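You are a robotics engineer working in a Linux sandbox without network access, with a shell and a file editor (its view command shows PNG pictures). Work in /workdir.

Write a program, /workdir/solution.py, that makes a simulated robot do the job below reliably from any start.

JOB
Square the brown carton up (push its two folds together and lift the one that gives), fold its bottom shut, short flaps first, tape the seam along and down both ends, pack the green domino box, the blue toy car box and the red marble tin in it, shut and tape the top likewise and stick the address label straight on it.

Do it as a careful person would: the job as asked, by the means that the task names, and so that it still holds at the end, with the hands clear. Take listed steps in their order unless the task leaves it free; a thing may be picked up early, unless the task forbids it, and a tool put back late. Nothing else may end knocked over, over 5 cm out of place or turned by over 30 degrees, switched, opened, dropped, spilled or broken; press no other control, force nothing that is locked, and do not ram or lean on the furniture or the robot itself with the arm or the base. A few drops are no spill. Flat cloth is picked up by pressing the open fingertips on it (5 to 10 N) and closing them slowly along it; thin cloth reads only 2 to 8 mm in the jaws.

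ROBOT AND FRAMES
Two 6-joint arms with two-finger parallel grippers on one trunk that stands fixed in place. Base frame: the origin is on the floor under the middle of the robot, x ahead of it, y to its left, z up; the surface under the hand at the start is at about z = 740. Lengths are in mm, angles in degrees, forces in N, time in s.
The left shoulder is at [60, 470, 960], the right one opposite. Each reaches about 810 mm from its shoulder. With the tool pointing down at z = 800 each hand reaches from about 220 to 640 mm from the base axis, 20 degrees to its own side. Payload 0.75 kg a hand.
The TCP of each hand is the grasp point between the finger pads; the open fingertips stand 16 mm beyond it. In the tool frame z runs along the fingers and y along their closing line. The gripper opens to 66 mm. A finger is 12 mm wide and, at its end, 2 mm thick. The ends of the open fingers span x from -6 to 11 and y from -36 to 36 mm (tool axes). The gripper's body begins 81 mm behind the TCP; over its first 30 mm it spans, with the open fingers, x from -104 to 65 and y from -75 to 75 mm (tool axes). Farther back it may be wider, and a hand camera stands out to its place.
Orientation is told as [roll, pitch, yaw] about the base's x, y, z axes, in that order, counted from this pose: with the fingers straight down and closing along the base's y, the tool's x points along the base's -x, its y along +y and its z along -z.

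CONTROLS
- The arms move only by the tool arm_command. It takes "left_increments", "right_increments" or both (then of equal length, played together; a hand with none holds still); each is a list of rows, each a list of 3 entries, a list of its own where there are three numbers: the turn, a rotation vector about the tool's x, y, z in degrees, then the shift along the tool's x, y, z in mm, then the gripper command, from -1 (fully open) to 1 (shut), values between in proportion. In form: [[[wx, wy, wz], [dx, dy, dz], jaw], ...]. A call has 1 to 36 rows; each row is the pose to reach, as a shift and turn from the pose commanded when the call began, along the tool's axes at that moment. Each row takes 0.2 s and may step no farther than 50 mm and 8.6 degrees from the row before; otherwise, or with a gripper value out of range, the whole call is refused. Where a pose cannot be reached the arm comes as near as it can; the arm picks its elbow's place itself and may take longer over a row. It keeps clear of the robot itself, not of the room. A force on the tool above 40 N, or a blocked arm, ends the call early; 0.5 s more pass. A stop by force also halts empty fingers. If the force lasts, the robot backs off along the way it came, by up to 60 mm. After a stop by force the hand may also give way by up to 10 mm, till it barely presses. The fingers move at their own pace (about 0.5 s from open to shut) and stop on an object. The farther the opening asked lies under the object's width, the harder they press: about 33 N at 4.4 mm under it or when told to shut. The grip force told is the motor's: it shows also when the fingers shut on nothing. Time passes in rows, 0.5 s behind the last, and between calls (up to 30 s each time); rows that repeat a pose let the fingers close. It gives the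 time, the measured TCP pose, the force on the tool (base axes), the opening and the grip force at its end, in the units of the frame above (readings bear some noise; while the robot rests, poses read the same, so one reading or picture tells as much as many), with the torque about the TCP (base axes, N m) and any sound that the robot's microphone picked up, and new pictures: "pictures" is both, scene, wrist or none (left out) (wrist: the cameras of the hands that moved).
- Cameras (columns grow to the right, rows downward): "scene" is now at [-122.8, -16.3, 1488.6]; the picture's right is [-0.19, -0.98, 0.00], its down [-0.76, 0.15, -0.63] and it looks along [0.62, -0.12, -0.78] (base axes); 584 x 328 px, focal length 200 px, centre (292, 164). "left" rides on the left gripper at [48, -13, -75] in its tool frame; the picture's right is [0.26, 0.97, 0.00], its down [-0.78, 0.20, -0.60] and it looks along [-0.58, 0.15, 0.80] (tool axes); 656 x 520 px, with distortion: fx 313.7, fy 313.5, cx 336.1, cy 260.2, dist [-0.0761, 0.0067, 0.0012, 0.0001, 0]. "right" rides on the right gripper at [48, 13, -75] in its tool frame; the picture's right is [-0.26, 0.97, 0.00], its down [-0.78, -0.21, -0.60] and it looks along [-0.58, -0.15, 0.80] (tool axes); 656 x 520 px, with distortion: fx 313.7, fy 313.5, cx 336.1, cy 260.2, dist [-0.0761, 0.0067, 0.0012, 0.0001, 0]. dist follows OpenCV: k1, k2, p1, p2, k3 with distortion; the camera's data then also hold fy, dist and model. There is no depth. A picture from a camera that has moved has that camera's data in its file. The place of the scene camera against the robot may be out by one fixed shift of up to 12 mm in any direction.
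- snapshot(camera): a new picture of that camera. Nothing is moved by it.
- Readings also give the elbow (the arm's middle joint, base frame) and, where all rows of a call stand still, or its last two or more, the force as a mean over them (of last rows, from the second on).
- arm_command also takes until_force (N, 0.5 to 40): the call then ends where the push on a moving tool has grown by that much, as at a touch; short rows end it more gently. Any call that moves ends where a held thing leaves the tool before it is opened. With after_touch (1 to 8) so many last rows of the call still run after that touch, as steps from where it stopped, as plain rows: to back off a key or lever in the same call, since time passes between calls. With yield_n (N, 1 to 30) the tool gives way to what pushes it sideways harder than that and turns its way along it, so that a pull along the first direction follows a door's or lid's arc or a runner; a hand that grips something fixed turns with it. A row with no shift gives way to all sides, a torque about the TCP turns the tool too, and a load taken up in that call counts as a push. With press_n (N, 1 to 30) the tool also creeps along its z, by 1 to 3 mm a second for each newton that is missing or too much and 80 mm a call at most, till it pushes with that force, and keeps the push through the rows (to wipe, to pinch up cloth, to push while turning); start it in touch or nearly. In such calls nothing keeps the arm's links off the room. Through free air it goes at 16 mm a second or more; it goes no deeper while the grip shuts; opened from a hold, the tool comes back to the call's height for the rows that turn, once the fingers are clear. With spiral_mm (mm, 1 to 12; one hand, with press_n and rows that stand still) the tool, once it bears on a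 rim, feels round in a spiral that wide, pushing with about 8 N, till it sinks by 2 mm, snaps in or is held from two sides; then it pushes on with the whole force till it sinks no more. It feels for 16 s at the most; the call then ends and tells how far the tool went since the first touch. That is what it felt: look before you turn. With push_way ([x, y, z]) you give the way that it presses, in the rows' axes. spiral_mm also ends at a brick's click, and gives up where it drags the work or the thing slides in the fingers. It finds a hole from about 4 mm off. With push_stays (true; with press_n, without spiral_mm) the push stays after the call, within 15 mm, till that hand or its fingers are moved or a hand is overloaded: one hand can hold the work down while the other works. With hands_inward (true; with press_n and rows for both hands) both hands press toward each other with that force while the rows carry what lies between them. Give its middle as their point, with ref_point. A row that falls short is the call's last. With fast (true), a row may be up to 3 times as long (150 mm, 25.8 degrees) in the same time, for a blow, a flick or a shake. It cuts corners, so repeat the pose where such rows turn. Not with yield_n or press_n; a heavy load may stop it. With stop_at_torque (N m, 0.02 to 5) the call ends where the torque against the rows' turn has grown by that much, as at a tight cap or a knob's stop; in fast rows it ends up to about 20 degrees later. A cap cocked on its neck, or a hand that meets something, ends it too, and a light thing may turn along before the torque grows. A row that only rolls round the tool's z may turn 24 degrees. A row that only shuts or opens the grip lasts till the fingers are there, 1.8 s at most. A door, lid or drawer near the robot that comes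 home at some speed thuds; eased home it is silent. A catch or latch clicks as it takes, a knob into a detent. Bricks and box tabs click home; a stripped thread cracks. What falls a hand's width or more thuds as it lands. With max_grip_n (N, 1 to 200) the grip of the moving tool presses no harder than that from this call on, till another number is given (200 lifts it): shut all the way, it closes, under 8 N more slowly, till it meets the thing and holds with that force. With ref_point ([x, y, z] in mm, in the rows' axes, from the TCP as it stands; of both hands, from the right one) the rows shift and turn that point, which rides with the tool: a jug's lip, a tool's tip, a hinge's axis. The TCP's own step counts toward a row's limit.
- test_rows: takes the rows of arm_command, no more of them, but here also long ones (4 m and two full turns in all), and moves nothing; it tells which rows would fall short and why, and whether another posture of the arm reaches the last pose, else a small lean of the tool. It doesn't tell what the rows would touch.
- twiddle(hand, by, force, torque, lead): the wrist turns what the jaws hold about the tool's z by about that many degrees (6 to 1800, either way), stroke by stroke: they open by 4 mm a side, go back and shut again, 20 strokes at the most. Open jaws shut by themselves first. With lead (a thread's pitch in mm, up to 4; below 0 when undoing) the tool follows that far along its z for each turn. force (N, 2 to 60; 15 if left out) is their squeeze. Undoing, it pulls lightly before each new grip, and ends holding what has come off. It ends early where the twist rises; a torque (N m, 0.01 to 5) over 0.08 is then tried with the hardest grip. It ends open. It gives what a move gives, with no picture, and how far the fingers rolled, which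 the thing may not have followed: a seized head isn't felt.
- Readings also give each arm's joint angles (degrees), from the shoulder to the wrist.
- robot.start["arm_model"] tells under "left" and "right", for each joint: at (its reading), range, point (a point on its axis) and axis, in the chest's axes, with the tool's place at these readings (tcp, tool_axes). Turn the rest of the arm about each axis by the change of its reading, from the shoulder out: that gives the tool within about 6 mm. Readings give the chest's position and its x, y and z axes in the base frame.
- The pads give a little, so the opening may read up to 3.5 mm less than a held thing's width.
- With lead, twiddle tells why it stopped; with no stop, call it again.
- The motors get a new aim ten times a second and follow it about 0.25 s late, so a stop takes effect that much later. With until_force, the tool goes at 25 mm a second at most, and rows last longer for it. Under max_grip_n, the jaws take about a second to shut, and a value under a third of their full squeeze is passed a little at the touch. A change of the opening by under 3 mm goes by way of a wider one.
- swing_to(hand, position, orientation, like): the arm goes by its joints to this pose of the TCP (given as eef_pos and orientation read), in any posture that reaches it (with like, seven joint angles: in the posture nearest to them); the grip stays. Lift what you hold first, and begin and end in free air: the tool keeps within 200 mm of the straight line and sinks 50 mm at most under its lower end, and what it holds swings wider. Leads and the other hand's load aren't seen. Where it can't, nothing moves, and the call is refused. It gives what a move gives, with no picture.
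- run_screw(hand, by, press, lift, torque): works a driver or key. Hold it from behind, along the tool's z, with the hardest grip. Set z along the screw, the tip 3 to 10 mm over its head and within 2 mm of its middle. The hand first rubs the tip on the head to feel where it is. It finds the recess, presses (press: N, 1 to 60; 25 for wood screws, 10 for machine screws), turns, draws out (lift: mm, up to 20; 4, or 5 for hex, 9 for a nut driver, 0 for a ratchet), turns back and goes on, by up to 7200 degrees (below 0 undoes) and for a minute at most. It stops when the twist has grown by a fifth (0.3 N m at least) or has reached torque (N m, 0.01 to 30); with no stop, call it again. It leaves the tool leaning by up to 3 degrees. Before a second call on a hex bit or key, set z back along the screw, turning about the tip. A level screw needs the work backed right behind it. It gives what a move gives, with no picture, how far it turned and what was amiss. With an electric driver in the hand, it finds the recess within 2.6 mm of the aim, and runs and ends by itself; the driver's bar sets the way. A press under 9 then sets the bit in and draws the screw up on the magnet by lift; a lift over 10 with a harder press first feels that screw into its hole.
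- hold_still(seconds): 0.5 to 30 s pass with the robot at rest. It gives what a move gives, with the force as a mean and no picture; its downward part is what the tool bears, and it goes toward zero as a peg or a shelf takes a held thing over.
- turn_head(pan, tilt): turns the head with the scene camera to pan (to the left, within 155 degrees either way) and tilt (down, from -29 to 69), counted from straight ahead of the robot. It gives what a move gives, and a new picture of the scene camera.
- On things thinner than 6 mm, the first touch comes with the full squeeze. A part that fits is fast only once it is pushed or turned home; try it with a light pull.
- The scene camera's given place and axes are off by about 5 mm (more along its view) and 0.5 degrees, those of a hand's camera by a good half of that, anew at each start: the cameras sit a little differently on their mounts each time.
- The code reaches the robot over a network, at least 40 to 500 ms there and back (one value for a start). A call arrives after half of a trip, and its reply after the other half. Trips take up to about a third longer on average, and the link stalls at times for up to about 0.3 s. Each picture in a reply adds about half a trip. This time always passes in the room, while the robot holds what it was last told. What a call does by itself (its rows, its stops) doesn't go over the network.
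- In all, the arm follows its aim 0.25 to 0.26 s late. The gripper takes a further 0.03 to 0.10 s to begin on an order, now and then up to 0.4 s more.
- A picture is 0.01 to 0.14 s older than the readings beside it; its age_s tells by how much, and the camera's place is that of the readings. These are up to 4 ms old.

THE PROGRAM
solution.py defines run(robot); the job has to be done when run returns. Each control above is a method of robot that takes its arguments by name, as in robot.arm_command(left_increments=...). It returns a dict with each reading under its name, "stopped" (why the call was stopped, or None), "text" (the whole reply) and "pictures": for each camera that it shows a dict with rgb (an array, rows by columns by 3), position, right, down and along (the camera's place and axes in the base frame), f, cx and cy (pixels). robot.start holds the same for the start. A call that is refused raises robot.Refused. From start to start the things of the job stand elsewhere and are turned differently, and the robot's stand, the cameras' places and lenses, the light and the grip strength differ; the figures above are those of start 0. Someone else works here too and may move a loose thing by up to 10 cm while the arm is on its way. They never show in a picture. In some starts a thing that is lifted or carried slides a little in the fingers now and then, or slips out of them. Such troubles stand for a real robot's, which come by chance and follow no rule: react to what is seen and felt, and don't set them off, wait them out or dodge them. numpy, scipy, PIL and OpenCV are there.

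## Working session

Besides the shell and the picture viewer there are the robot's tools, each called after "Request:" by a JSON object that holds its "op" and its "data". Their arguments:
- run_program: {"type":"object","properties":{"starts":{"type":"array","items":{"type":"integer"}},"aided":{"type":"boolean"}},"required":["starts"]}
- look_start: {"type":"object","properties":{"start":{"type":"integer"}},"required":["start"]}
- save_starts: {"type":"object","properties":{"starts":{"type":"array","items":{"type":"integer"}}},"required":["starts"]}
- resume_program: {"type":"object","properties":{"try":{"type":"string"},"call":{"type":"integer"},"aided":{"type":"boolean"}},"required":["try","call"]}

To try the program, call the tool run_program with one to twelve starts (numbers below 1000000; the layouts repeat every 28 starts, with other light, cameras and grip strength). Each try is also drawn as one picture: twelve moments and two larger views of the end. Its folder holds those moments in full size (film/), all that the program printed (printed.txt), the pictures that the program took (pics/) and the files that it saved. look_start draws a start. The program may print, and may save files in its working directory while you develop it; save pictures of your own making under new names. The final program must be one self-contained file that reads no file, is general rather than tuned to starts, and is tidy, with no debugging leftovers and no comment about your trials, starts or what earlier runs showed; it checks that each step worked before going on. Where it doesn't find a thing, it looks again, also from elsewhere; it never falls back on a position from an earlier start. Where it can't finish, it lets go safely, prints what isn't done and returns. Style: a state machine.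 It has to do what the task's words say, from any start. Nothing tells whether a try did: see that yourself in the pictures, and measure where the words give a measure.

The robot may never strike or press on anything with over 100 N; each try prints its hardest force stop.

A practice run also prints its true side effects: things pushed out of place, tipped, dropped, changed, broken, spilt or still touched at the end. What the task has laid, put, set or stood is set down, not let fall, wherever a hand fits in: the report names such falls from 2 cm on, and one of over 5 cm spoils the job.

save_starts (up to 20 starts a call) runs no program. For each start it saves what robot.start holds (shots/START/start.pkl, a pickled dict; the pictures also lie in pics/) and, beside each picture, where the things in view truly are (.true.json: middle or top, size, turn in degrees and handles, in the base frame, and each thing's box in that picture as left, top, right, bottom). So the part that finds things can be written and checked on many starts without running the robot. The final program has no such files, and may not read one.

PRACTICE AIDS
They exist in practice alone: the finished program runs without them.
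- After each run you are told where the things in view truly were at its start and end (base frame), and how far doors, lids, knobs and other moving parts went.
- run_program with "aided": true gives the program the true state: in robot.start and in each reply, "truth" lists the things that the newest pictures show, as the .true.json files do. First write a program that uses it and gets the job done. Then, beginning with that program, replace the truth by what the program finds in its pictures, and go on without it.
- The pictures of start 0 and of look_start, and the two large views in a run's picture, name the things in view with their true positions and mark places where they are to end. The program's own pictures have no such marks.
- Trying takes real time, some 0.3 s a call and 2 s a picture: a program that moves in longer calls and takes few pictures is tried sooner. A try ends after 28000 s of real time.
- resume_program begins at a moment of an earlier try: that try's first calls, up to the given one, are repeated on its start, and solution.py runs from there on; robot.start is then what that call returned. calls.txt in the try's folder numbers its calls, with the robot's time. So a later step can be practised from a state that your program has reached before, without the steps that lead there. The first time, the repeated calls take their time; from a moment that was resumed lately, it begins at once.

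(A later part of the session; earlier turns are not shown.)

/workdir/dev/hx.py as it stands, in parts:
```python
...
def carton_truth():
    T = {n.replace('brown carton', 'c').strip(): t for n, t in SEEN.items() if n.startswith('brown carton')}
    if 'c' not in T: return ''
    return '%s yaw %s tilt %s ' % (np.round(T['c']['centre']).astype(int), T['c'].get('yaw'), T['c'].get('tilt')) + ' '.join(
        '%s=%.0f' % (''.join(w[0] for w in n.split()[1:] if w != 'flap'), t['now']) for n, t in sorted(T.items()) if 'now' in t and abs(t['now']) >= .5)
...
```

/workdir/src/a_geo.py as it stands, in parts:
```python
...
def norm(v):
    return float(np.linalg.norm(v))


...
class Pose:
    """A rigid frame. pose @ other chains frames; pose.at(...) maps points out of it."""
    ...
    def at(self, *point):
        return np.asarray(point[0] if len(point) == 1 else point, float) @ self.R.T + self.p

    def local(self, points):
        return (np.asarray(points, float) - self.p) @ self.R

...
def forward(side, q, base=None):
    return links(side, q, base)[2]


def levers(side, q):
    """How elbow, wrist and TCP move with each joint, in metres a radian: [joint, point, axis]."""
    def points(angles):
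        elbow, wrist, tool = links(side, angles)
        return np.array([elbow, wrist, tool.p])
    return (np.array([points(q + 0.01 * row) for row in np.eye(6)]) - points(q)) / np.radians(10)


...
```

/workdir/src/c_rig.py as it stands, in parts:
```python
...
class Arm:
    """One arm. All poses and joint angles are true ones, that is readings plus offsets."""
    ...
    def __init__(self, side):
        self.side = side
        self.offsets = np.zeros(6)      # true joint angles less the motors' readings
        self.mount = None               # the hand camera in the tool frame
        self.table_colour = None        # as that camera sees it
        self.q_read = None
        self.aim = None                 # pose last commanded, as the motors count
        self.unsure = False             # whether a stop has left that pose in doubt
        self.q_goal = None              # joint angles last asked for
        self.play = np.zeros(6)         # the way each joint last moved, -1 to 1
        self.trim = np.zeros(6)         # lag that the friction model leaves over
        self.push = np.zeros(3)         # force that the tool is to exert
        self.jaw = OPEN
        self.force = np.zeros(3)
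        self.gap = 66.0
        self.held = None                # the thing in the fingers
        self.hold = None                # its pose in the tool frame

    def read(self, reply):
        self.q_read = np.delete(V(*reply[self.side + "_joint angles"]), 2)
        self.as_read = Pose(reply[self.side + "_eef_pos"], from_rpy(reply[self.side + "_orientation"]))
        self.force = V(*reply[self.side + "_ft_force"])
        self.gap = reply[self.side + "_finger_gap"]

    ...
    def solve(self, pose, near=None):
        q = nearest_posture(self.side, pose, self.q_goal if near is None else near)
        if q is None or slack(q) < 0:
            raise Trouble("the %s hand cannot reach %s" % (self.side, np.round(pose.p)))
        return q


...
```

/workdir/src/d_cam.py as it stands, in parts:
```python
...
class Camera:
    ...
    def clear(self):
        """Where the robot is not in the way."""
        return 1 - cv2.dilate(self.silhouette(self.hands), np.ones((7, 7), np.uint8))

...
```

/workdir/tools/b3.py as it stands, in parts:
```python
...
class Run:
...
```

```bash
cd /workdir; for r in 7 25; do grep -v '^ *$' runs/063_start$r/printed.txt | cut -c1-200; done
```

```text
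#0 t0 == calibrate | truth 
#41 t105 == survey | truth [426 -65 742] yaw -90.0 tilt 0 bw=178 lw=2
#47 t136    confirm carton q0.94 s0.91 d [-1 -3  0] [0 0 0] [2]
#47 t136 == lift_fold [427 -65] -90 [2] | truth [426 -65 742] yaw -90.0 tilt 0 bw=178 lw=2 rw=2
#55 t152    has_moved carton q0.93 s0.84 d [2 4 0] [0 0 0] [2]
#71 t182    confirm carton q0.95 s0.93 d [-30  -2   0] [0 0 1] [2]
lift_fold: the fold did not give
#71 t182 == recover [426 -35] -89 [2] | truth [426 -34 742] yaw -90.0 tilt 0 bw=178 lw=2 rw=2
#78 t199    confirm carton q0.93 s0.91 d [-1  1  0] [0 0 0] [2]
#78 t199 == lift_fold [427 -34] -89 [2] | truth [426 -34 742] yaw -90.0 tilt 0 bw=178 lw=2 rw=2
#86 t215    has_moved carton q0.95 s0.84 d [3 4 0] [0 0 0] [2]
#102 t245    confirm carton q0.96 s0.94 d [-29  -2   0] [0 0 0] [3]
lift_fold: the fold did not give
#102 t245 == recover [424  -4] -90 [3] | truth [423  -4 742] yaw -91.0 tilt 0 bw=178 lw=2 rw=2
#109 t262    confirm carton q0.93 s0.91 d [-1  0  0] [0 0 0] [2]
#109 t262 == lift_fold [424  -4] -90 [2] | truth [423  -4 742] yaw -91.0 tilt 0 bw=178 lw=2 rw=2
#117 t278    has_moved carton q0.94 s0.83 d [2 4 0] [0 0 0] [2]
#133 t308    confirm carton q0.95 s0.94 d [-18  -4   0] [ 0  0 -1] [2]
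lift_fold: the fold did not give
#133 t308 == recover [420  14] -91 [2] | truth [420  15 742] yaw -92.0 tilt 0 bw=178 lw=2 rw=2
#140 t324    confirm carton q0.94 s0.91 d [-1  1  0] [0 0 0] [2]
#140 t324 == lift_fold [422  15] -91 [2] | truth [420  15 742] yaw -92.0 tilt 0 bw=178 lw=2 rw=2
#148 t341    has_moved carton q0.95 s0.84 d [1 2 0] [0 0 0] [2]
#170 t382    confirm carton q0.91 s0.93 d [ 1 -1  0] [0 0 1] [17]
#170 t382 == square [420   8] -91 [17] | truth [419   8 742] yaw -91.0 tilt 0 bw=163 lw=17 rw=17
#177 t397    has_moved carton q0.93 s0.82 d [0 5 0] [ 0  0 -1] [17]
#191 t438    confirm carton q0.87 s0.89 d [-19   2   0] [ 0  0 -1] [74]
square: the carton does not stay square
#191 t438 == recover [422 -91] -92 [74] | truth [418 -88 742] yaw -91.0 tilt 0 bw=107 lw=73 rw=73
#198 t454    confirm carton q0.85 s0.84 d [-2 -1  0] [0 0 0] [72]
#198 t454 == square [421 -89] -91 [72] | truth [418 -88 742] yaw -91.0 tilt 0 bw=107 lw=73 rw=73
#204 t469    has_moved carton q0.82 s0.84 d [-2  4  0] [0 0 1] [72]
#218 t508    confirm carton q0.90 s0.87 d [-21   2   0] [0 0 0] [84]
#218 t508 == stand_up [423 -68] -92 [84] | truth [421 -70 742] yaw -92.0 tilt 0 bw=96 lw=84 rw=84
#225 t528    has_moved carton q0.77 s0.93 d [1 6 0] [0 0 0] [84]
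#239 t558    confirm carton q0.92 s0.83 d [-1  0  0] [0 0 0] [ 1  4  2 -1  3]
#239 t558 == fold_bottom_ends [375 -59] -90 [ 1  4  2 -1  3] | truth [285 -59 876] yaw -90.0 tilt 90 bt=0 bw=91 lw=89 rw=89
#243 t570    has_moved carton q0.81 s0.94 d [-2  3  0] [0 0 2] [ 1  4  2 -1  3]
#245 t577    ! fold_bottom_ends:1518 pinch_ends>move stopped in row 4 (right hand): the held thing left the tool; the commanded pose is now the measured one
#258 t603    confirm carton q0.84 s0.89 d [2 3 0] [ 0  0 -3] [ 2 40 50 -1  2]
#258 t603 == fold_bottom_sides [394 -58] -39 [ 2 95 95 -1  2] | truth [ 333 -125  876] yaw -40.0 tilt 90 bw=91 lb=93 lw=89 rb=95 rw=89
#265 t627    has_moved carton q0.29 s0.71 d [32 53  0] [  0   0 -18] [ 2 95 95 -1  2]
fold_bottom_sides: the carton has been moved
#265 t627 == recover [394 -58] -39 [ 2 95 95 -1  2] | truth [351 -99 884] yaw -39.0 tilt 62 bw=92 fb=-6 lb=93 lw=88 rb=94 rw=88
#278 t655    confirm carton q0.90 s0.83 d [ -1 130   0] [0 0 0] [ 2 95 95 -4  4]
#278 t655 == fold_bottom_sides [475  43] -40 [ 2 95 95 -4  4] | truth [414 -25 876] yaw -39.0 tilt 90 bt=1 bw=92 fb=-2 ft=1 lb=93 lw=88 rb=94 rw=88
#285 t674    has_moved carton q0.91 s0.71 d [-1  4  0] [ 0  0 -1] [ 2 95 95 -4  4]
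#296 t697    confirm carton q0.87 s0.93 d [-4  3  0] [ 0  0 -2] [ 3 90 90 46 49]
#296 t697 == hold_shut [474  48] -41 [ 3 90 90 46 49] | truth [410 -16 876] yaw -41.0 tilt 90 bb=48 bw=92 fb=47 ft=2 lb=93 lw=88 rb=94 rw=88
#298 t703    confirm tape gun q0.89 s1.00 d [0 0 0] [0 0 0]
#303 t713    has_moved carton q0.85 s0.84 d [ 1 -2  0] [0 0 0] [ 3 90 90 46 49]
#313 t735    confirm carton q0.68 s0.81 d [-1 -1  0] [0 0 1] [  4  90  90  91 143]
#313 t735 == fetch_gun [472  48] -40 [ 4 90 90 90 90] | truth [404 -23 876] yaw -41.0 tilt 90 bb=90 bt=-4 bw=92 fb=90 ft=8 lb=98 lw=88 rb=94 rw=88
#315 t742    confirm tape gun q0.91 s1.00 d [1 0 0] [0 0 0]
#318 t751    has_moved tape gun q0.94 s1.00 d [-1  0  0] [0 0 0]
#322 t760 == tape [472  48] -40 [ 4 90 90 90 90] | truth [405 -23 876] yaw -41.0 tilt 90 bb=90 bt=-4 bw=92 fb=90 ft=8 lb=98 lw=88 rb=94 rw=88
tape: the right hand cannot reach [ 715. -144. 1063.]
#322 t760 == recover [472  48] -40 [ 4 90 90 90 90] | truth [405 -23 876] yaw -41.0 tilt 90 bb=90 bt=-4 bw=92 fb=90 ft=8 lb=98 lw=88 rb=94 rw=88
#339 t800    confirm carton q0.89 s0.87 d [ -9 -12   0] [ 0  0 -7] [ 2 90 90 60 54]
#339 t800 == check_tape [458  45] -47 [ 2 90 90 60 54] | truth [388 -12 876] yaw -47.0 tilt 90 bb=53 bw=92 fb=54 ft=1 lb=93 lw=88 rb=94 rw=88
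#344 t807    confirm carton q0.87 s0.92 d [-1 -1  0] [0 0 0] [ 2 90 90 51 54]
check_tape: the seam is not taped
#348 t821 == recover [456  44] -47 [ 2 90 90 51 54] | truth [388 -12 876] yaw -47.0 tilt 90 bb=53 bw=92 fb=54 ft=1 lb=93 lw=88 rb=94 rw=88
#355 t835    confirm carton q0.89 s0.90 d [0 1 0] [0 0 0] [ 2 90 90 50 53]
#355 t835 == check_tape [457  45] -47 [ 2 90 90 50 53] | truth [388 -12 876] yaw -47.0 tilt 90 bb=53 bw=92 fb=54 ft=1 lb=93 lw=88 rb=94 rw=88
#360 t841    confirm carton q0.88 s0.91 d [0 0 0] [0 0 0] [ 2 90 90 50 53]
check_tape: the seam is not taped
#364 t855 == recover [457  45] -47 [ 2 90 90 50 53] | truth [388 -12 876] yaw -47.0 tilt 90 bb=53 bw=92 fb=54 ft=1 lb=93 lw=88 rb=94 rw=88
#371 t869    confirm carton q0.87 s0.89 d [0 0 0] [0 0 0] [ 2 90 90 52 54]
#371 t869 == check_tape [456  45] -47 [ 2 90 90 52 54] | truth [388 -12 876] yaw -47.0 tilt 90 bb=53 bw=92 fb=54 ft=1 lb=93 lw=88 rb=94 rw=88
#376 t876    confirm carton q0.88 s0.89 d [0 0 0] [0 0 0] [ 2 90 90 51 53]
check_tape: the seam is not taped
#380 t889 == recover [457  45] -47 [ 2 90 90 51 53] | truth [388 -12 876] yaw -47.0 tilt 90 bb=53 bw=92 fb=54 ft=1 lb=93 lw=88 rb=94 rw=88
#387 t903    confirm carton q0.89 s0.90 d [0 0 0] [0 0 0] [ 2 90 90 50 53]
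#387 t903 == check_tape [457  45] -47 [ 2 90 90 50 53] | truth [388 -12 876] yaw -47.0 tilt 90 bb=53 bw=92 fb=54 ft=1 lb=93 lw=88 rb=94 rw=88
#392 t910    confirm carton q0.88 s0.90 d [0 0 0] [0 0 0] [ 3 90 90 51 54]
check_tape: the seam is not taped
Not done: check_tape
#396 t923 end
#0 t0 == calibrate | truth 
#41 t90 == survey | truth [505 -45 742] yaw -90.0 tilt 0 bw=178 lw=2
#52 t130    confirm carton q0.95 s0.86 d [-1 -1  0] [0 0 0] [2]
#52 t130 == lift_fold [504 -41] -90 [2] | truth [505 -45 742] yaw -90.0 tilt 0 bw=178 lw=2 rw=2
#60 t145    has_moved carton q0.98 s0.83 d [2 2 0] [0 0 0] [2]
#82 t180    confirm carton q0.88 s0.90 d [16  0  0] [0 0 1] [14]
#82 t180 == square [503 -64] -89 [14] | truth [505 -67 742] yaw -90.0 tilt 0 bw=166 lw=14 rw=14
#89 t192    has_moved carton q0.98 s0.81 d [0 3 0] [0 0 0] [14]
#103 t230    confirm carton q0.94 s0.86 d [-194    0    0] [0 0 0] [17]
square: the carton does not stay square
#103 t230 == recover [502  11] -89 [17] | truth [503   8 742] yaw -89.0 tilt 0 bw=163 lw=17 rw=17
#110 t243    confirm carton q0.91 s0.85 d [-1  0  0] [0 0 0] [16]
#110 t243 == square [502  12] -90 [16] | truth [503   8 742] yaw -89.0 tilt 0 bw=163 lw=17 rw=17
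#117 t256    has_moved carton q0.96 s0.82 d [0 4 0] [0 0 1] [16]
#124 t280    ! square:1402 move>run stopped in row 20 (right hand): the force on the tool passed its limit at 40 N (the readings are from after the stop); the commanded pose is now the measured one
square: a move was stopped: stopped in row 20 (right hand): the force on the tool passed its limit at 40 N (the readings are from after the stop); the commanded pose is now the measured one clock: 279
#124 t280 == recover [ 503 -106] -90 [88] | truth [511  12 760] yaw -88.0 tilt 8 bw=136 ft=-1 lt=4 lw=44 rw=44
#133 t292    confirm carton q0.94 s0.90 d [-102   -1    0] [0 0 1] [11]
#133 t292 == square [501  -4] -89 [11] | truth [502  -7 742] yaw -89.0 tilt 0 bw=169 lt=1 lw=11 rw=11
#140 t307    has_moved carton q0.97 s0.80 d [0 3 0] [0 0 0] [11]
#154 t344    confirm carton q0.94 s0.88 d [-180   16    0] [ 0  0 -5] [15]
square: the carton does not stay square
#154 t344 == recover [516  56] -93 [15] | truth [502  -7 742] yaw -89.0 tilt 0 bw=165 lt=1 lw=15 rw=15
#161 t358    confirm carton q0.92 s0.85 d [-1  1  0] [0 0 0] [15]
#161 t358 == square [517  58] -94 [15] | truth [518  54 742] yaw -94.0 tilt 0 bw=165 lt=1 lw=15 rw=15
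#168 t370    has_moved carton q0.98 s0.87 d [1 3 0] [0 0 0] [15]
#169 t373    ! square:1396 move>run stopped in row 5 (left hand): the force on the tool passed its limit at 40 N (the readings are from after the stop); the commanded pose is now the measured one
square: a move was stopped: stopped in row 5 (left hand): the force on the tool passed its limit at 40 N (the readings are from after the stop); the commanded pose is now the measured one clock: 372.6
Not done: square
#169 t373 end
```

```bash
cd /workdir; cat >> tools/b3.py <<'E'
def show(R,a,b,frame=None,sides=('left','right'),pt=(0,0,16)):
    """tips (read | goal) in the carton's frame as believed at call a"""
    F=frame or Pose(*R.T[a]['things']['carton'][:2])
    for n in range(a,b+1):
        t=R.T[n]; out='%d %3.0f %-22s'%(n,t['t'],t['where'][t['where'].index(':')+1:][:22])
        for s in sides:
            A=t['arms'][s]; f=lambda v:' '.join('%4.0f'%x for x in v)
            p=F.local(forward(s,A['q']).at(*pt)); out+=' |%s d%s F%s g%2.0f'%(f(p),f(p-F.local(forward(s,A['goal']).at(*pt))),f(F.R.T@A['force']),A['gap'])
        print(out)
E
cat > /tmp/t.py <<'E'
exec(open('/workdir/tools/b3.py').read())
R=Run('063/7'); show(R,53,65); show(R,146,164); R=Run('063/25'); show(R,58,76)
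E
python3 /tmp/t.py; cat dev/e10.py | head -80
```

```text
53 150 1352 settle>run        |-134    0   21 d   0    0   -1 F  -3   -3   -0 g 0 | 300   -0   22 d  -4   -0   -1 F   0    1   -2 g 0
54 152 1352 settle>run        |-133    1   21 d   1    1   -0 F  -1   -1   -0 g 0 | 304    3   26 d   0    3    3 F  -0   -1    1 g 0
55 152 1353 check_carton>pict |-133    1   21 d   1    1   -0 F  -1   -1   -0 g 0 | 304    3   26 d   0    3    3 F  -0   -1    1 g 0
56 155 1354 move>run          |-123    2    6 d   3    2    6 F  -6   -6    2 g 0 | 293    4    5 d  -3    4    4 F   2   -4    2 g 0
57 158 1355 press>run         | -86  -19   16 d  40  -19   17 F  -3   -2    1 g 0 | 267   -1    5 d -29   -1    4 F   2   -3    0 g 0
58 159 1357 bend>move         | -85  -18   18 d  40  -18   18 F  -4   -3    1 g 0 | 264   -0   32 d -32   -0   11 F   0   -1   -4 g 0
59 161 1357 bend>move         | -84  -14   21 d  36  -14   22 F  -5   -4    2 g 0 | 267    0   58 d -27    0   10 F  -0   -1   -6 g 0
60 163 1357 bend>move         | -87  -10   18 d  27  -10   19 F  -4   -5    2 g 0 | 272    1   77 d -21    1   10 F  -0   -1   -4 g 0
61 165 1357 bend>move         | -84   -7   17 d  23   -7   17 F  -6   -6    2 g 0 | 274    1   94 d -17    1    9 F  -0   -1   -4 g 0
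62 167 1362 bend>move         |-106   -2   14 d  14   -2   14 F   6    7   -3 g 0 | 284    2   54 d -11    2    6 F   0    1    2 g 0
63 169 1362 bend>move         |-121    3   11 d   5    3   11 F   7    5   -2 g 0 | 292    3    6 d  -4    3    5 F  -0   -1    2 g 0
64 172 1363 move>run          |-135    4   81 d   3    4   11 F   1    0   -4 g 0 | 305    4   78 d  -3    4    7 F  -1    0   -4 g 0
65 175 1365 look_at_carton>vi | -76  -53  276 d   1   -0   13 F   1    1    0 g 0 | 305    5   79 d  -3    5    8 F   0    0   -3 g 0
146 339 1352 settle>run        |-133   14   21 d   1   -1   -1 F  -2   -3   -1 g 0 | 301   -0   23 d  -3   -0   -0 F   0    0   -1 g 0
147 341 1352 settle>run        |-133   15   21 d   1   -0   -0 F  -0   -1   -1 g 0 | 303    1   25 d  -1    1    2 F  -1    1   -0 g 0
148 341 1353 check_carton>pict |-133   15   21 d   1   -0   -0 F  -0   -1   -1 g 0 | 303    1   25 d  -1    1    2 F  -1    1   -0 g 0
149 344 1354 move>run          |-123   17    5 d   3    2    5 F  -4   -5    2 g 0 | 293    2    5 d  -3    2    4 F   2   -4    2 g 0
150 346 1355 press>run         |-121   16    4 d   4    1    4 F -30   -4    1 g 0 | 294    3    5 d  -2    3    4 F  31   -6    3 g 0
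151 348 1357 bend>move         |-121   16    4 d   3    1    4 F -31   -8    2 g 0 | 291    5   30 d  -5    5    9 F  27   -2   -2 g 0
152 350 1357 bend>move         |-116   20    7 d   4    5    7 F -25   -4    1 g 0 | 288    5   60 d  -7    5   13 F  18   -2    0 g 0
153 352 1357 bend>move         |-109   19    7 d   4    4    7 F -18   -5    1 g 0 | 286    5   80 d  -7    5   13 F  12   -1    1 g 0
154 353 1357 bend>move         |-101   17    7 d   5    2    7 F -14   -6    2 g 0 | 284    4   98 d  -7    4   13 F   9   -2   -0 g 0
155 355 1360 bend>move         | -89   18    8 d   7    3    8 F  -6    1    1 g 0 | 281    2  116 d  -7    2   12 F   5   -0   -1 g 0
156 357 1360 bend>move         | -62   16   10 d   9    1    9 F  -6   -5    2 g 0 | 275    1  145 d  -6    1   11 F   2   -0   -3 g 0
157 359 1360 bend>move         | -37   17   11 d   4    2    8 F  -2    1    1 g 0 | 267    1  165 d  -5    1   11 F   2    0   -3 g 0
158 361 1360 bend>move         | -17   16   12 d   2    1    7 F  -4   -4    1 g 0 | 261    2  172 d  -3    2   10 F   1   -1   -4 g 0
159 363 1360 bend>move         | -45   16   12 d   7    1    9 F  -1    0   -5 g 0 | 270    2  157 d  -4    2    8 F   1    2    3 g 0
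160 364 1360 bend>move         | -74   16   12 d   6    1   11 F   4    5   -3 g 0 | 280    2  133 d  -4    2    8 F   1    1    3 g 0
161 367 1360 bend>move         | -97   16   10 d   6    1   10 F   4    5   -4 g 0 | 287    2  100 d  -3    2    7 F   0    2    2 g 0
162 369 1360 bend>move         |-116   18    9 d   3    3    9 F   5    5   -5 g 0 | 292    3   54 d  -3    3    7 F   0    2    3 g 0
163 372 1363 move>run          |-128   19   79 d   4    4    9 F   1    0   -5 g 0 | 305    3  126 d  -2    3    8 F  -0   -0   -4 g 0
164 375 1365 look_at_carton>vi | -75  -57  299 d  -0   -1   10 F   1    1    1 g 0 | 305    4  129 d  -2    4   12 F   1    0   -3 g 0
58 144 1352 settle>run        |-136   -1   17 d  -3   -1   -5 F   6    6   -2 g 0 | 300   -1   24 d  -4   -1    1 F  -0    1   -1 g 0
59 145 1352 settle>run        |-131    1   26 d   3    1    4 F   6    7   -1 g 0 | 304   -1   23 d   0   -1    0 F  -0   -3   -2 g 0
60 145 1353 check_carton>pict |-131    1   26 d   3    1    4 F   6    7   -1 g 0 | 304   -1   23 d   0   -1    0 F  -0   -3   -2 g 0
61 148 1354 move>run          |-127    1    2 d  -1    1    2 F  -7   -9    2 g 0 | 293    1    3 d  -3    1    2 F   2   -7    3 g 0
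62 150 1355 press>run         |-123    1    3 d   3    1    4 F -32  -10    2 g 0 | 292    2    5 d  -4    2    4 F  25   -5    2 g 0
63 151 1357 bend>move         |-123    1    3 d   1    1    3 F -29   -7    2 g 0 | 289    3   30 d  -7    3    8 F  23   -0   -4 g 0
64 153 1357 bend>move         |-118    1    2 d   2    1    3 F -27  -11    2 g 0 | 286    3   60 d  -9    3   12 F  17   -2   -1 g 0
65 154 1357 bend>move         |-111   -0    3 d   3   -0    3 F -19   -8    2 g 0 | 286    3   77 d  -8    3   10 F  11   -1   -2 g 0
66 155 1357 bend>move         |-104   -2    2 d   2   -2    3 F -15   -8    3 g 0 | 283    0   94 d  -9    0    9 F   7   -1   -2 g 0
67 157 1360 bend>move         | -94   -1    3 d   2   -1    2 F  -6    2    6 g 0 | 280    1  112 d  -8    1    8 F   4   -2   -4 g 0
68 159 1360 bend>move         | -71    1    4 d  -0    1    3 F  -9   -6    2 g 0 | 275    2  143 d  -5    2    8 F   3   -1   -4 g 0
69 160 1360 bend>move         | -47    5    6 d  -6    5    3 F -10   -4    7 g 0 | 268    2  163 d  -3    2    9 F   3   -0   -4 g 0
70 162 1360 bend>move         | -26    7    7 d  -7    7    2 F  -6   -4    4 g 0 | 263    1  171 d  -2    1    8 F   2   -1   -3 g 0
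71 163 1360 bend>move         | -48    0    5 d   4    0    3 F   1    2   -5 g 0 | 270    2  158 d  -5    2    9 F   0    1    4 g 0
72 165 1360 bend>move         | -78   -1    4 d   2   -1    3 F   8    8   -4 g 0 | 280    2  132 d  -3    2    7 F   0    2    4 g 0
73 167 1360 bend>move         |-103   -2    3 d   0   -2    3 F  -0    1   -3 g 0 | 287    2   99 d  -3    2    6 F   1   -1    2 g 0
74 169 1360 bend>move         |-122    2    2 d  -2    2    2 F   8    9   -4 g 0 | 291    3   55 d  -4    3    7 F  -0    3    2 g 0
75 172 1363 move>run          |-135    2   70 d  -3    2    0 F   0    0   -4 g 0 | 305    2  124 d  -1    2    6 F  -1   -1   -5 g 0
76 174 1365 look_at_carton>vi | -77  -58  291 d  -0    0   -1 F   7    7    3 g 0 | 306    3  126 d  -1    3    8 F  -0    0   -4 g 0
def main(robot):
    g = resumed(robot); L, R = g.arms
    truth(); C = cpose(); u = C.R[:, 0]
    g.move({R: R.goal + 12 * u + V(0, 0, 14)}, step=3); rep('off'); g.move({R: R.goal + 50 * u + V(0, 0, 30)}); g.call('hold_still', seconds=8); rep('rest')
    truth(); C = cpose(); u = C.R[:, 0]
    B = Pose(C.at(0, -18, 88), C.R)
    def hand(s, B, out, tilt):   # s=-1 left
        return tip(B.at(s * (123.75 + out + 6 * sind(tilt)), 0, 0), axes(B.R @ V(-s * cosd(tilt), 0, -sind(tilt)), x=B.R @ V(0, 0, -1)))
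    both = lambda B, out, tilt: {L: hand(-1, B, out, tilt), R: hand(1, B, out, tilt)}
    g.grip({L: jaw_for(40), R: jaw_for(40)})
    P = both(B, 30, 30)
    print([postures(a.side, P[a]) for a in g.arms], [postures(a.side, p) for a, p in both(Pose(B.p + V(0, 0, 66), B.R @ Rx(-90)), 0, 0).items()])
    g.move({R: R.goal + V(0, -30, 50)})
    g.glide({a: [q for q in postures(a.side, P[a] + V(0, 0, 120))][0] for a in g.arms}); g.move(P); g.settle(L, R); show('beside', L, R)
    g.move(both(B, 0, 30), step=5); g.run({L: [L.q_goal] * 3, R: [R.q_goal] * 3}, push={L: 8 * u, R: -8 * u}); rep('squeezed'); show('', L, R)
    g.move(both(B + V(0, 0, 70), 0, 0), step=10, spin=4); rep('up')
    path = [both(Pose(B.p + V(0, 0, 70 + 40 * min(1, a / 30)), B.R @ Rx(-a)), 0, 0) for a in range(10, 91, 10)]
    g.move({a: [p[a] for p in path] for a in g.arms}, spin=5); rep('turned'); show('', L, R); snap('scene', 'a')
    B2 = Pose(B.p + V(0, 0, 64), B.R @ Rx(-90))
    g.move(both(B2, 0, 0), step=6); rep('down'); show('', L, R)
    g.run({L: [L.q_goal] * 2, R: [R.q_goal] * 2}, push={L: 0 * u, R: 0 * u}); g.move(both(B2, 40, 0), step=8); rep('free'); snap('scene', 'b'); snap(L, 'b'); snap(R, 'b')
    print(tr())
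```

```bash
cd /workdir; cat > /tmp/t.py <<'E'
exec(open('/workdir/tools/b3.py').read())
np.set_printoptions(precision=2)
for r in ('063/7','063/25','062/8','062/25'):
    R=Run(r)
    for s in ('left','right'):
        E=[];Z=[]
        for n,t in R.T.items():
            if n>1 and 'travel' in t['where'] or 'view' in t['where'] or 'park' in t['where']:
                A=t['arms'][s];B=R.T[max(n-1,1)]['arms'][s]
                if norm(A['goal']-B['goal'])>5 and not A['held']: E.append(A['q']-A['goal']); Z.append(forward(s,A['q']).p-forward(s,A['goal']).p)
        E=np.array(E);Z=np.array(Z);print(r,s,len(E),'mean',E.mean(0),'sd',E.std(0),'xyz',Z.mean(0),Z.std(0))
E
python3 /tmp/t.py; grep -ln "sag" dev/*.py tools/*.py | head -20
```

```text
063/7 left 48 mean [-0.14 -0.59 -0.28  0.24  0.13 -0.14] sd [0.29 0.41 0.29 0.47 0.23 0.33] xyz [ 0.14 -0.24  6.91] [1.19 1.32 4.78]
063/7 right 56 mean [-0.17 -0.56 -0.09  0.35  0.07 -0.28] sd [0.25 0.37 0.4  0.52 0.26 0.34] xyz [-0.11  0.16  5.24] [1.06 1.13 3.94]
063/25 left 29 mean [ 0.1  -0.1  -0.03 -0.72 -0.03  0.17] sd [0.2  0.3  0.44 0.33 0.26 0.32] xyz [0.57 1.02 0.65] [1.38 1.47 2.52]
063/25 right 27 mean [-0.17 -0.53 -0.18  0.47  0.13 -0.23] sd [0.34 0.32 0.35 0.64 0.24 0.35] xyz [0.02 0.68 6.26] [1.24 1.53 4.05]
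062/8 left 11 mean [-0.17 -0.66 -0.64  0.19  0.3  -0.26] sd [0.4  0.25 0.61 0.69 0.35 0.42] xyz [ 0.3  -0.6  10.64] [1.14 1.63 3.67]
062/8 right 12 mean [-0.18 -0.72 -0.35 -0.06  0.18 -0.26] sd [0.3  0.3  0.45 0.79 0.28 0.39] xyz [0.3  0.22 8.99] [1.38 1.26 2.67]
062/25 left 13 mean [ 0.12 -0.07 -0.1  -0.78  0.09  0.24] sd [0.19 0.3  0.47 0.35 0.34 0.34] xyz [0.56 0.68 1.2 ] [1.15 0.86 2.16]
062/25 right 13 mean [-0.26 -0.61 -0.42  0.39  0.2  -0.31] sd [0.38 0.26 0.52 0.75 0.25 0.28] xyz [0.25 0.4  8.53] [1.16 1.5  2.93]
tools/p6.py
tools/t.py
tools/t3.py
```

```bash
cd /workdir; cat > /tmp/t.py <<'E'
exec(open('/workdir/tools/b3.py').read())
np.set_printoptions(precision=2)
for r in ('063/7','063/25','062/8'):
    R=Run(r)
    for s in ('left','right'):
        E=[];D=[];L=[]
        for n,t in R.T.items():
            if n>1 and ('travel' in t['where'] or 'view' in t['where'] or 'park' in t['where']):
                A=t['arms'][s];B=R.T[max(n-1,1)]['arms'][s]; N=R.T.get(n+1)
                if norm(A['goal']-B['goal'])>5 and not A['held'] and N and not (N['where']==t['where'] and norm(N['arms'][s]['goal']-A['goal'])>0.01):
                    E.append(A['q']-A['goal']); D.append(A['goal']-B['goal']); L.append(-9.81*levers(s,A['goal'])[:,:,2]@Arm.MASSES)
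        E,D,L=map(np.array,(E,D,L)); print(r,s,len(E))
        for j in range(6):
            k=np.abs(D[:,j])>2; p=np.sign(D[k,j]); X=np.column_stack([p*0+1,L[k,j],p]); c=np.linalg.solve(X.T@X+np.diag([.01,.3,.01]),X.T@E[k,j])
            print('   q%d'%(j+1),c,'res %.2f'%(E[k,j]-X@c).std(),'load %.1f..%.1f'%(L[k,j].min(),L[k,j].max()))
E
python3 /tmp/t.py; sed -n 1,60p tools/t3.py
```

```text
063/7 left 48
   q1 [-0.15  0.07  0.14] res 0.26 load 0.0..0.0
   q2 [ 0.11 -0.12  0.02] res 0.35 load 3.1..9.2
   q3 [-0.69  0.12  0.09] res 0.28 load 2.1..3.7
   q4 [ 0.18 -0.82 -0.11] res 0.46 load -0.5..0.6
   q5 [ 0.16 -0.57 -0.02] res 0.22 load -0.5..0.4
   q6 [-0.14  0.   -0.01] res 0.33 load 0.0..0.0
063/7 right 56
   q1 [-0.19  0.22  0.06] res 0.25 load 0.0..0.0
   q2 [-0.72  0.03  0.1 ] res 0.36 load 3.1..9.2
   q3 [-0.28  0.05  0.03] res 0.39 load 2.1..3.7
   q4 [ 0.22 -1.01 -0.07] res 0.46 load -0.5..0.6
   q5 [ 0.09 -0.72  0.01] res 0.22 load -0.5..0.4
   q6 [-0.28  0.    0.05] res 0.34 load 0.0..0.0
063/25 left 29
   q1 [ 0.11  0.01 -0.06] res 0.20 load -0.0..0.0
   q2 [-0.65  0.08 -0.04] res 0.26 load 3.1..9.2
   q3 [ 1.15 -0.35 -0.02] res 0.42 load 2.1..3.7
   q4 [-0.75 -0.39 -0.06] res 0.31 load -0.5..0.6
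   q5 [-0.02  0.27  0.11] res 0.24 load -0.5..0.4
   q6 [ 0.17  0.   -0.06] res 0.32 load 0.0..0.0
063/25 right 27
   q1 [-0.18 -0.05  0.07] res 0.34 load -0.0..0.0
   q2 [-0.43 -0.02  0.08] res 0.31 load 3.1..9.2
   q3 [ 0.7  -0.27 -0.08] res 0.33 load 2.1..3.7
   q4 [ 0.31 -1.1   0.06] res 0.52 load -0.5..0.6
   q5 [ 0.13 -0.33  0.01] res 0.23 load -0.5..0.4
   q6 [-0.24  0.   -0.03] res 0.35 load 0.0..0.0
062/8 left 11
   q1 [-0.19 -0.01  0.25] res 0.31 load -0.0..-0.0
   q2 [-0.52 -0.02  0.13] res 0.22 load 3.1..9.2
   q3 [-0.61 -0.    0.05] res 0.61 load 2.1..3.7
   q4 [ 0.2  -0.92  0.3 ] res 0.36 load -0.5..0.6
   q5 [ 0.3  -0.5   0.06] res 0.30 load -0.5..0.4
   q6 [-0.25  0.    0.08] res 0.41 load 0.0..0.0
062/8 right 12
   q1 [-0.14  0.06  0.22] res 0.21 load 0.0..0.0
   q2 [-1.01  0.05  0.04] res 0.27 load 3.1..9.2
   q3 [-0.46  0.03  0.12] res 0.43 load 2.1..3.7
   q4 [-0.1  -1.34  0.2 ] res 0.38 load -0.5..0.6
   q5 [ 0.21 -0.33  0.1 ] res 0.24 load -0.5..0.4
   q6 [-0.26  0.    0.01] res 0.39 load 0.0..0.0
src=open('/workdir/tools/t.py').read().split('for s in (7,0):')[0]; exec(src)
for s in (0,7):
  B=pickle.load(open(f'/workdir/runs/ba_{s}.pkl','rb')); ci,pi,ob=B['ci'],B['pi'],B['ob']
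  items=[]
  for (h,r,c) in B['D']:
    Rc=np.column_stack([c['right'],c['down'],c['along']]); p=V(*r[h+'_eef_pos']); Rt=rpy(*r[h+'_orientation']); q=joints(r,h)
    items.append((h,q,Rt.T@(c['position']-p),Rt.T@Rc,chain(h,q),np.sign(r['cmdq']-q)))
  def cams(x):
    Rs=[];Ps=[]
    for h,q,cp,cR,tau,dr in items:
        y=x.reshape(2,7,6)[int(h=='right')]
        qq=q+y[0]+y[2]*tau+y[3]*np.tanh(tau/.05)+y[4]*dr+y[5]*(q-V(30,15,90,0,80,0))/57
        p,Rt,_,_=fk(h,qq); G=Rot.from_rotvec(y[6,:3],degrees=True).as_matrix()
        Rs.append(G@Rt@Rot.from_rotvec(y[1,:3],degrees=True).as_matrix()@cR); Ps.append(G@(p+Rt@(cp+y[1,3:])-SHOULDER[h])+SHOULDER[h]+y[6,3:])
    return np.array(Rs),np.array(Ps)
  for name,use in (('off+cam',[]),('sag',[2]),('sag+bl',[2,3]),('sag+gain',[2,5]),('sag+base',[2,6]),('all',[2,3,4,5,6])):
    sig=np.full((2,7,6),1e-4); sig[:,0]=3; sig[:,1]=[.3,.3,.3,2,2,2]
    for u in use: sig[:,u]=1 if u!=6 else [1,1,1,5,5,5]
    sig=sig.ravel(); act=np.where(sig>1e-3)[0]; x=np.zeros(84); X=B['X'].copy(); N=len(items)
    for it,sc in enumerate([30,10,5,2,1,.7,.7,.7,.7,.7]):
        R,P=cams(x)
        if it<2:
          T=np.zeros((N,6,len(act)))
          for n,k in enumerate(act):
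            R2,P2=cams(x+.01*(np.arange(84)==k)); T[:,:3,n]=Rot.from_matrix(R2@R.transpose(0,2,1)).as_rotvec()/.01; T[:,3:,n]=(P2-P)/.01
        d=X[pi]-P[ci]; xc=np.einsum('nji,nj->ni',R[ci],d); z=np.maximum(xc[:,2],30)
        e=(xc[:,:2]/z[:,None]-ob)*313; w=1/(1+(e**2).sum(1)/sc**2)*(B['en']<2)
        Jp=np.zeros((len(ci),2,3)); Jp[:,0,0]=Jp[:,1,1]=313/z; Jp[:,:,2]=-313*xc[:,:2]/z[:,None]**2
        JX=np.einsum('nij,nkj->nik',Jp,R[ci]); Jc=np.concatenate([np.cross(JX,d[:,None,:]),-JX],2)@T[ci]
        Jw=Jc*w[:,None,None]; K=len(act)
        U=Jw.reshape(-1,K).T@Jc.reshape(-1,K)+np.diag(1/sig[act]**2); gc=Jw.reshape(-1,K).T@e.ravel()+x[act]/sig[act]**2
        Vv=np.zeros((len(X),3,3)); W=np.zeros((len(X),K,3)); gx=np.zeros((len(X),3))
        np.add.at(Vv,pi,np.einsum('n,nij,nik->njk',w,JX,JX)); np.add.at(W,pi,Jw.transpose(0,2,1)@JX); np.add.at(gx,pi,np.einsum('n,nij,ni->nj',w,JX,e))
        Vi=np.linalg.inv(Vv+1e-5*np.eye(3)); WV=W@Vi
        dc=-np.linalg.solve(U-np.einsum('pac,pbc->ab',WV,W),gc-np.einsum('pac,pc->a',WV,gx))
        X=X-np.einsum('pab,pb->pa',Vi,gx+np.einsum('pab,a->pb',W,dc)); x[act]+=dc
    en=np.hypot(*e.T); tb=X[(abs(X[:,2]-740)<6)&(B['xn']>4)]
    print(s,name,'median %.3f'%np.median(en[B['en']<2]),'free %.3f'%np.median(B['en'][B['en']<2]),'table',len(tb),np.median(tb[:,2]).round(1))
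    if name in('off+cam','sag+gain','sag+base','sag+bl'):
      for y in x.reshape(2,7,6): print('   ',*[y[k] for k in [0,1]+use])
```

```bash
cd /workdir; sed -i 's/self.unsure = False             # whether a stop has left that pose in doubt/self.unsure = True              # whether that pose is in doubt, as at first and after a stop/' src/c_rig.py; cat > /tmp/t.py <<'E'
exec(open('/workdir/tools/b3.py').read())
R=Run('063/7'); show(R,259,265); show(R,176,186); R=Run('063/25'); show(R,88,98)
for n in range(258,266): 
    t=Run('063/7').T[n]; print(n,[ (x['centre'],x.get('tilt')) for x in t['truth'] or [] if x['name']=='brown carton'], t['arms']['left']['goal'],t['arms']['right']['goal'])
E
python3 /tmp/t.py; ls runs/063_start7 runs/063_start7/film; cat dev/e11.py | head -60
```

```text
259 615 1528 fold_long>approac | -30  119  245 d   0   -1    2 F  -4   -1   -1 g66 |  63 -157  393 d   0   -0    2 F   0    1   -0 g66
260 617 1528 fold_long>approac | -30  119  244 d  -0   -1    1 F  -1   -0   -1 g 0 |  63 -157  393 d   0   -0    2 F  -0   -0    0 g66
261 622 1528 fold_long>approac | -30  120  244 d   0   -0    1 F   0   -0   -0 g 0 | -29 -115  247 d   1    0    4 F   1   -1    0 g66
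262 624 1528 fold_long>approac | -30  120  245 d   0   -0    2 F  -0   -0    0 g 0 | -31 -115  247 d  -1   -0    4 F  -0   -1    0 g 2
263 625 1528 fold_long>approac | -30  120  245 d   0   -0    2 F   0   -0   -0 g 0 | -29 -115  238 d   1   -0   -5 F  -0   -1   -0 g 2
264 627 1528 fold_long>approac | -30  120  245 d   0   -0    2 F   1    0   -0 g 0 | -31 -116  241 d  -1   -1   -2 F   1    1   -0 g 2
265 627 1528 fold_long>approac | -30  120  245 d   0   -0    2 F   1    0   -0 g 0 | -31 -116  241 d  -1   -1   -2 F   1    1   -0 g 2
176 397 1394 settle>run        |-133   -1   14 d   1   -1   -0 F   1    1   -2 g 0 | 274   -0   58 d  -1   -0    2 F   1    2   -1 g66
177 397 1395 check_carton>pict |-133   -1   14 d   1   -1   -0 F   1    1   -2 g 0 | 274   -0   58 d  -1   -0    2 F   1    2   -1 g66
178 400 1396 move>run          |-123    1    4 d   3    1    4 F  -5   -5    2 g 0 | 243    0   59 d  -2    0    3 F   2   -5    2 g66
179 406 1397 move>run          |  -7    6   12 d  -1    6    7 F  -5   -5    3 g 0 | 222    2  159 d  -1    2    9 F   2   -1   -3 g66
180 407 1399 move>run          |  -6    6   13 d  -0    6    8 F  -7   -4    2 g 0 | 217    4  154 d  -1    4   11 F   4   -3    4 g66
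181 410 1400 move>run          | -88    2  126 d   2    2   10 F   4    5   -4 g 0 | 216    4  154 d  -2    4   12 F   3   -2    5 g66
182 416 1401 park>travel       |-461   14  312 d  -1   -0    6 F   0    1   -1 g 0 | 215    4  154 d  -3    4   12 F   2   -2    5 g66
183 418 1401 park>travel       |-462   14  311 d  -1   -1    6 F   0    2    2 g66 | 215    4  154 d  -3    4   12 F   2   -2    4 g66
184 423 1402 move>run          |-462   14  312 d  -1   -1    6 F  -0    2    0 g66 | 128    2  111 d  -5    2   13 F   1   -4    3 g66
185 429 1403 move>run          |-462   14  312 d  -1   -1    6 F  -0    1    1 g66 | 220    2  166 d  -2    2   11 F  -1    5   -1 g66
186 432 1404 move>run          |-462   14  312 d  -1   -0    6 F   0    1    0 g66 | 283    2  217 d  -1    2    9 F   1   -0   -3 g66
88 192 1394 settle>run        |-133    1   15 d   0    1   -0 F   4    5   -2 g 0 | 277    1   49 d  -0    1    1 F  -1   -4   -0 g66
89 192 1395 check_carton>pict |-133    1   15 d   0    1   -0 F   4    5   -2 g 0 | 277    1   49 d  -0    1    1 F  -1   -4   -0 g66
90 194 1396 move>run          |-129    2    2 d  -3    2    2 F -10  -10    5 g 0 | 245    1   50 d  -2    1    1 F   1    9   -4 g66
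91 200 1397 move>run          | -26   23    7 d -22   23    2 F -24  -12   12 g 0 | 238    7  163 d  14    7   14 F  13   -2    3 g66
92 201 1399 move>run          | -27   25    8 d -22   25    3 F -22  -12   11 g 0 | 238   11  161 d  19   11   18 F  20    1   16 g66
93 204 1400 move>run          | -90    2  117 d  -2    2    1 F   5    8   -3 g 0 | 218    2  150 d  -2    2    8 F   1    1    2 g66
94 209 1401 park>travel       |-532  -55  307 d   0    1    4 F   1    4    2 g 0 | 217    0  149 d  -3    0    6 F   1   -0    1 g66
95 211 1401 park>travel       |-531  -55  307 d   1    1    4 F   1    2    2 g66 | 217    1  149 d  -3    1    6 F   1   -1    1 g66
96 216 1402 move>run          |-531  -55  307 d   1    1    4 F   1    2    1 g66 | 133    2  107 d  -2    2    9 F   2   -7    1 g66
97 221 1403 move>run          |-531  -55  307 d   1    1    4 F   0    2    0 g66 | 221    2  167 d  -4    2   12 F  -0    4   -0 g66
98 224 1404 move>run          |-531  -56  307 d   1    0    4 F  -0    2    1 g66 | 285    1  216 d  -1    1    8 F   0    1   -4 g66
258 [([333.0, -125.0, 876.0], 90)] [ 46.4  11.5  60.2  13.9  93.6 -17.3] [ 31.2  -3.3  79.7  17.6  93.  -32.2]
259 [([333.0, -125.0, 876.0], 90)] [36.4 43.1 40.5 28.8 93.  90.7] [ 31.2  -3.3  79.7  17.6  93.  -32.2]
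260 [([333.0, -125.0, 876.0], 90)] [36.4 43.1 40.5 28.8 93.  90.7] [ 31.2  -3.3  79.7  17.6  93.  -32.2]
261 [([330.0, -128.0, 876.0], 89)] [36.4 43.1 40.5 28.8 93.  90.7] [ 56.5  -9.4 120.1  -5.2  34.4  99. ]
262 [([352.0, -97.0, 890.0], 61)] [36.4 43.1 40.5 28.8 93.  90.7] [ 56.5  -9.4 120.1  -5.2  34.4  99. ]
263 [([352.0, -100.0, 880.0], 63)] [36.4 43.1 40.5 28.8 93.  90.7] [ 56.5  -9.4 120.1  -5.2  34.4  99. ]
264 [([351.0, -99.0, 884.0], 62)] [36.4 43.1 40.5 28.8 93.  90.7] [ 56.5  -9.4 120.1  -5.2  34.4  99. ]
265 [([351.0, -99.0, 884.0], 62)] [36.4 43.1 40.5 28.8 93.  90.7] [ 56.5  -9.4 120.1  -5.2  34.4  99. ]
runs/063_start7:
calls.txt
dev.pk
film
film.png
pics
printed.txt
solution.py

runs/063_start7/film:
00_0s.png
01_57s.png
02_132s.png
03_211s.png
04_278s.png
05_397s.png
06_528s.png
07_601s.png
08_674s.png
09_800s.png
10_870s.png
11_924s.png
def main(robot):
    g = resumed(robot); L, R = g.arms
    truth(); K = kpose(); u = K.R[:, 0]; repk('start')
    def sq(s, B, out): return tip(B.at(s * (123.75 + out), 0, 153), axes(B.R @ V(-s, 0, 0), x=B.R @ V(0, -1, 0)))
    two = lambda B, out: {L: sq(-1, B, out), R: sq(1, B, out)}
    g.move(two(K, 0), step=8); g.run({L: [L.q_goal] * 3, R: [R.q_goal] * 3}, push={L: 8 * u, R: -8 * u})
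    K2 = Pose((370, -60, 740), Rz(-90))
    g.move(two(K + 15 * UP, 0), step=8); g.move(two(K2 + 15 * UP, 0)); g.move(two(K2 - 2 * UP, 0), step=5)
    g.run({L: [L.q_goal] * 2, R: [R.q_goal] * 2}, push={L: 0 * u, R: 0 * u}); g.move(two(K2, 40), step=10)
    truth(); K = kpose(); u = K.R[:, 0]; repk('moved')
    def hand(s, phi, r=62, off=0):
        lean = np.interp(phi, (0, 90, 135), (32, 22, 8))
        n = V(s * cosd(phi), 0, sind(phi))
        p = V(s * 122, 0, 183) + r * V(-s * sind(phi), 0, cosd(phi)) + n * (1.75 + off + 6 * abs(cosd(phi + lean)))
        return tip(K.at(p), axes(K.R @ V(-s * sind(lean), 0, -cosd(lean)), x=-s * u))
    both = lambda *a, **k: {L: hand(-1, *a, **k), R: hand(1, *a, **k)}
    g.move({L: L.goal + V(0, 10, 80), R: R.goal + V(0, -10, 80)}, jaws={L: [SHUT], R: [SHUT]})
    P = both(0, off=25); g.glide({a: goto(a, P[a]) for a in g.arms}); g.settle(L, R); show('beside', L, R)
    def sweep(a, b, off=0):
        path = [both(p, off=off) for p in np.linspace(a, b, int(abs(b - a) / 7.5) + 2)]
        g.move({arm: [p[arm] for p in path] for arm in g.arms})
    g.move(both(0, off=3), step=8); at = 0
    for top in (45, 90, 110, 122, 135):
        sweep(at, top); repk('top %d' % top)
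        at = max(0, top - 70); sweep(top, at, 3); repk('  rest'); g.call('hold_still', seconds=5); repk('  5s')
    snap('scene', 'a')
```

```bash
cd /workdir; cat >> tools/b3.py <<'E'
def tru(R,n,F=None):
    SEEN.clear(); SEEN.update({t['name']:t for t in R.T[n]['truth'] or []}); return carton_truth()
E
cat > /tmp/t.py <<'E'
exec(open('/workdir/tools/b3.py').read())
R=Run('063/25')
for n in list(range(88,99))+list(range(118,125))+list(range(141,150)): print(n,tru(R,n))
show(R,117,124)
R=Run('063/7')
for n in list(range(177,187))+list(range(205,214)): print(n,tru(R,n))
E
python3 /tmp/t.py; grep -l "corner" dev/*.py
```

```text
88 [505 -67 742] yaw -90.0 tilt 0 bw=166 lw=14 rw=14
89 [505 -67 742] yaw -90.0 tilt 0 bw=166 lw=14 rw=14
90 [505 -67 742] yaw -90.0 tilt 0 bw=166 lw=14 rw=14
91 [ 519 -163  757] yaw -92.0 tilt 8 bw=120 lw=60 rw=60
92 [ 521 -163  756] yaw -91.0 tilt 7 bw=120 lw=60 rw=60
93 [ 508 -106  760] yaw -90.0 tilt 9 bw=141 lw=39 rw=39
94 [ 507 -105  760] yaw -90.0 tilt 9 bw=141 lw=39 rw=39
95 [ 507 -105  759] yaw -90.0 tilt 9 bw=141 lw=39 rw=39
96 [503  -3 747] yaw -89.0 tilt 2 bw=142 lw=38 rw=38
97 [503   8 742] yaw -89.0 tilt 0 bw=163 lw=17 rw=17
98 [503   8 742] yaw -89.0 tilt 0 bw=163 rw=17
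118 [503   9 742] yaw -89.0 tilt 0 bw=163 lw=17 rw=17
119 [515 -88 756] yaw -91.0 tilt 7 bw=116 lw=64 rw=64
120 [517 -88 755] yaw -90.0 tilt 6 bw=115 lw=65 rw=65
121 [506 -27 760] yaw -89.0 tilt 9 bw=141 lw=39 rw=39
122 [506 -26 760] yaw -89.0 tilt 9 bw=141 lw=39 rw=39
123 [506 -26 760] yaw -89.0 tilt 9 bw=141 lw=39 rw=39
124 [511  12 760] yaw -88.0 tilt 8 bw=136 ft=-1 lt=4 lw=44 rw=44
141 
142 
143 
144 
145 
146 
147 
148 
149 
117 256 1395 check_carton>pict |-132    1   15 d   2    1    0 F   1    1   -1 g 0 | 276    3   58 d   1    3    2 F   0   -3   -1 g66
118 258 1396 move>run          |-129    2    2 d  -3    2    2 F  -6   -7    3 g 0 | 244    0   59 d  -2    0    3 F   2   -6    2 g66
119 264 1397 move>run          | -27   19    7 d -21   19    2 F -21  -10   11 g 0 | 234    9  166 d  11    9   16 F  12   -1    1 g66
120 265 1399 move>run          | -27   19    7 d -21   19    2 F -21   -9   10 g 0 | 234   13  163 d  16   13   20 F  21   -8   14 g66
121 268 1400 move>run          | -94    2  117 d  -4    2    1 F   3    7   -2 g 0 | 215    3  152 d  -3    3    9 F   1   -3    0 g66
122 273 1401 park>travel       |-457  -60  306 d  -1   -1    3 F  -0    1   -0 g 0 | 215    4  152 d  -3    4   10 F   1   -3    2 g66
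123 275 1401 park>travel       |-457  -60  306 d  -1   -1    3 F  -0    1    0 g66 | 215    4  152 d  -3    4    9 F   0   -2    1 g66
124 280 1402 move>run          |-456  -60  307 d  -1   -1    4 F   1   -1   -1 g66 | 159   21  145 d  27   21   58 F   1    2    2 g66
177 [419   8 742] yaw -91.0 tilt 0 bw=163 lw=17 rw=17
178 [419   8 742] yaw -91.0 tilt 0 bw=163 lw=17 rw=17
179 [ 419 -111  744] yaw -91.0 tilt 1 bw=92 lw=88 rw=88
180 [ 420 -112  742] yaw -91.0 tilt 0 bw=88 lw=92 rw=92
181 [ 420 -112  742] yaw -91.0 tilt 0 bw=88 lw=92 rw=92
182 [ 420 -112  742] yaw -91.0 tilt 0 bw=87 lw=93 rw=93
183 [ 420 -112  742] yaw -91.0 tilt 0 bw=87 lw=93 rw=93
184 [ 419 -106  742] yaw -91.0 tilt 0 bw=46 lw=134 rw=134
185 [418 -88 742] yaw -91.0 tilt 0 bw=99 lw=81 rw=81
186 [418 -88 742] yaw -91.0 tilt 0 bw=107 lw=73 rw=73
205 [419 -91 742] yaw -91.0 tilt 0 bw=106 lw=74 rw=74
206 [419 -92 742] yaw -91.0 tilt 0 bw=89 lw=91 rw=91
207 [419 -93 742] yaw -91.0 tilt 0 bw=86 lw=94 rw=94
208 [419 -92 742] yaw -91.0 tilt 0 bw=85 lw=95 rw=95
209 [419 -92 742] yaw -91.0 tilt 0 bw=85 lw=95 rw=95
210 [419 -92 742] yaw -91.0 tilt 0 bw=85 lw=95 rw=95
211 [422 -83 742] yaw -92.0 tilt 0 bw=45 lw=135 rw=135
212 [421 -70 742] yaw -92.0 tilt 0 bw=96 lw=84 rw=84
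213 [421 -70 742] yaw -92.0 tilt 0 bw=96 lw=84 rw=84
```

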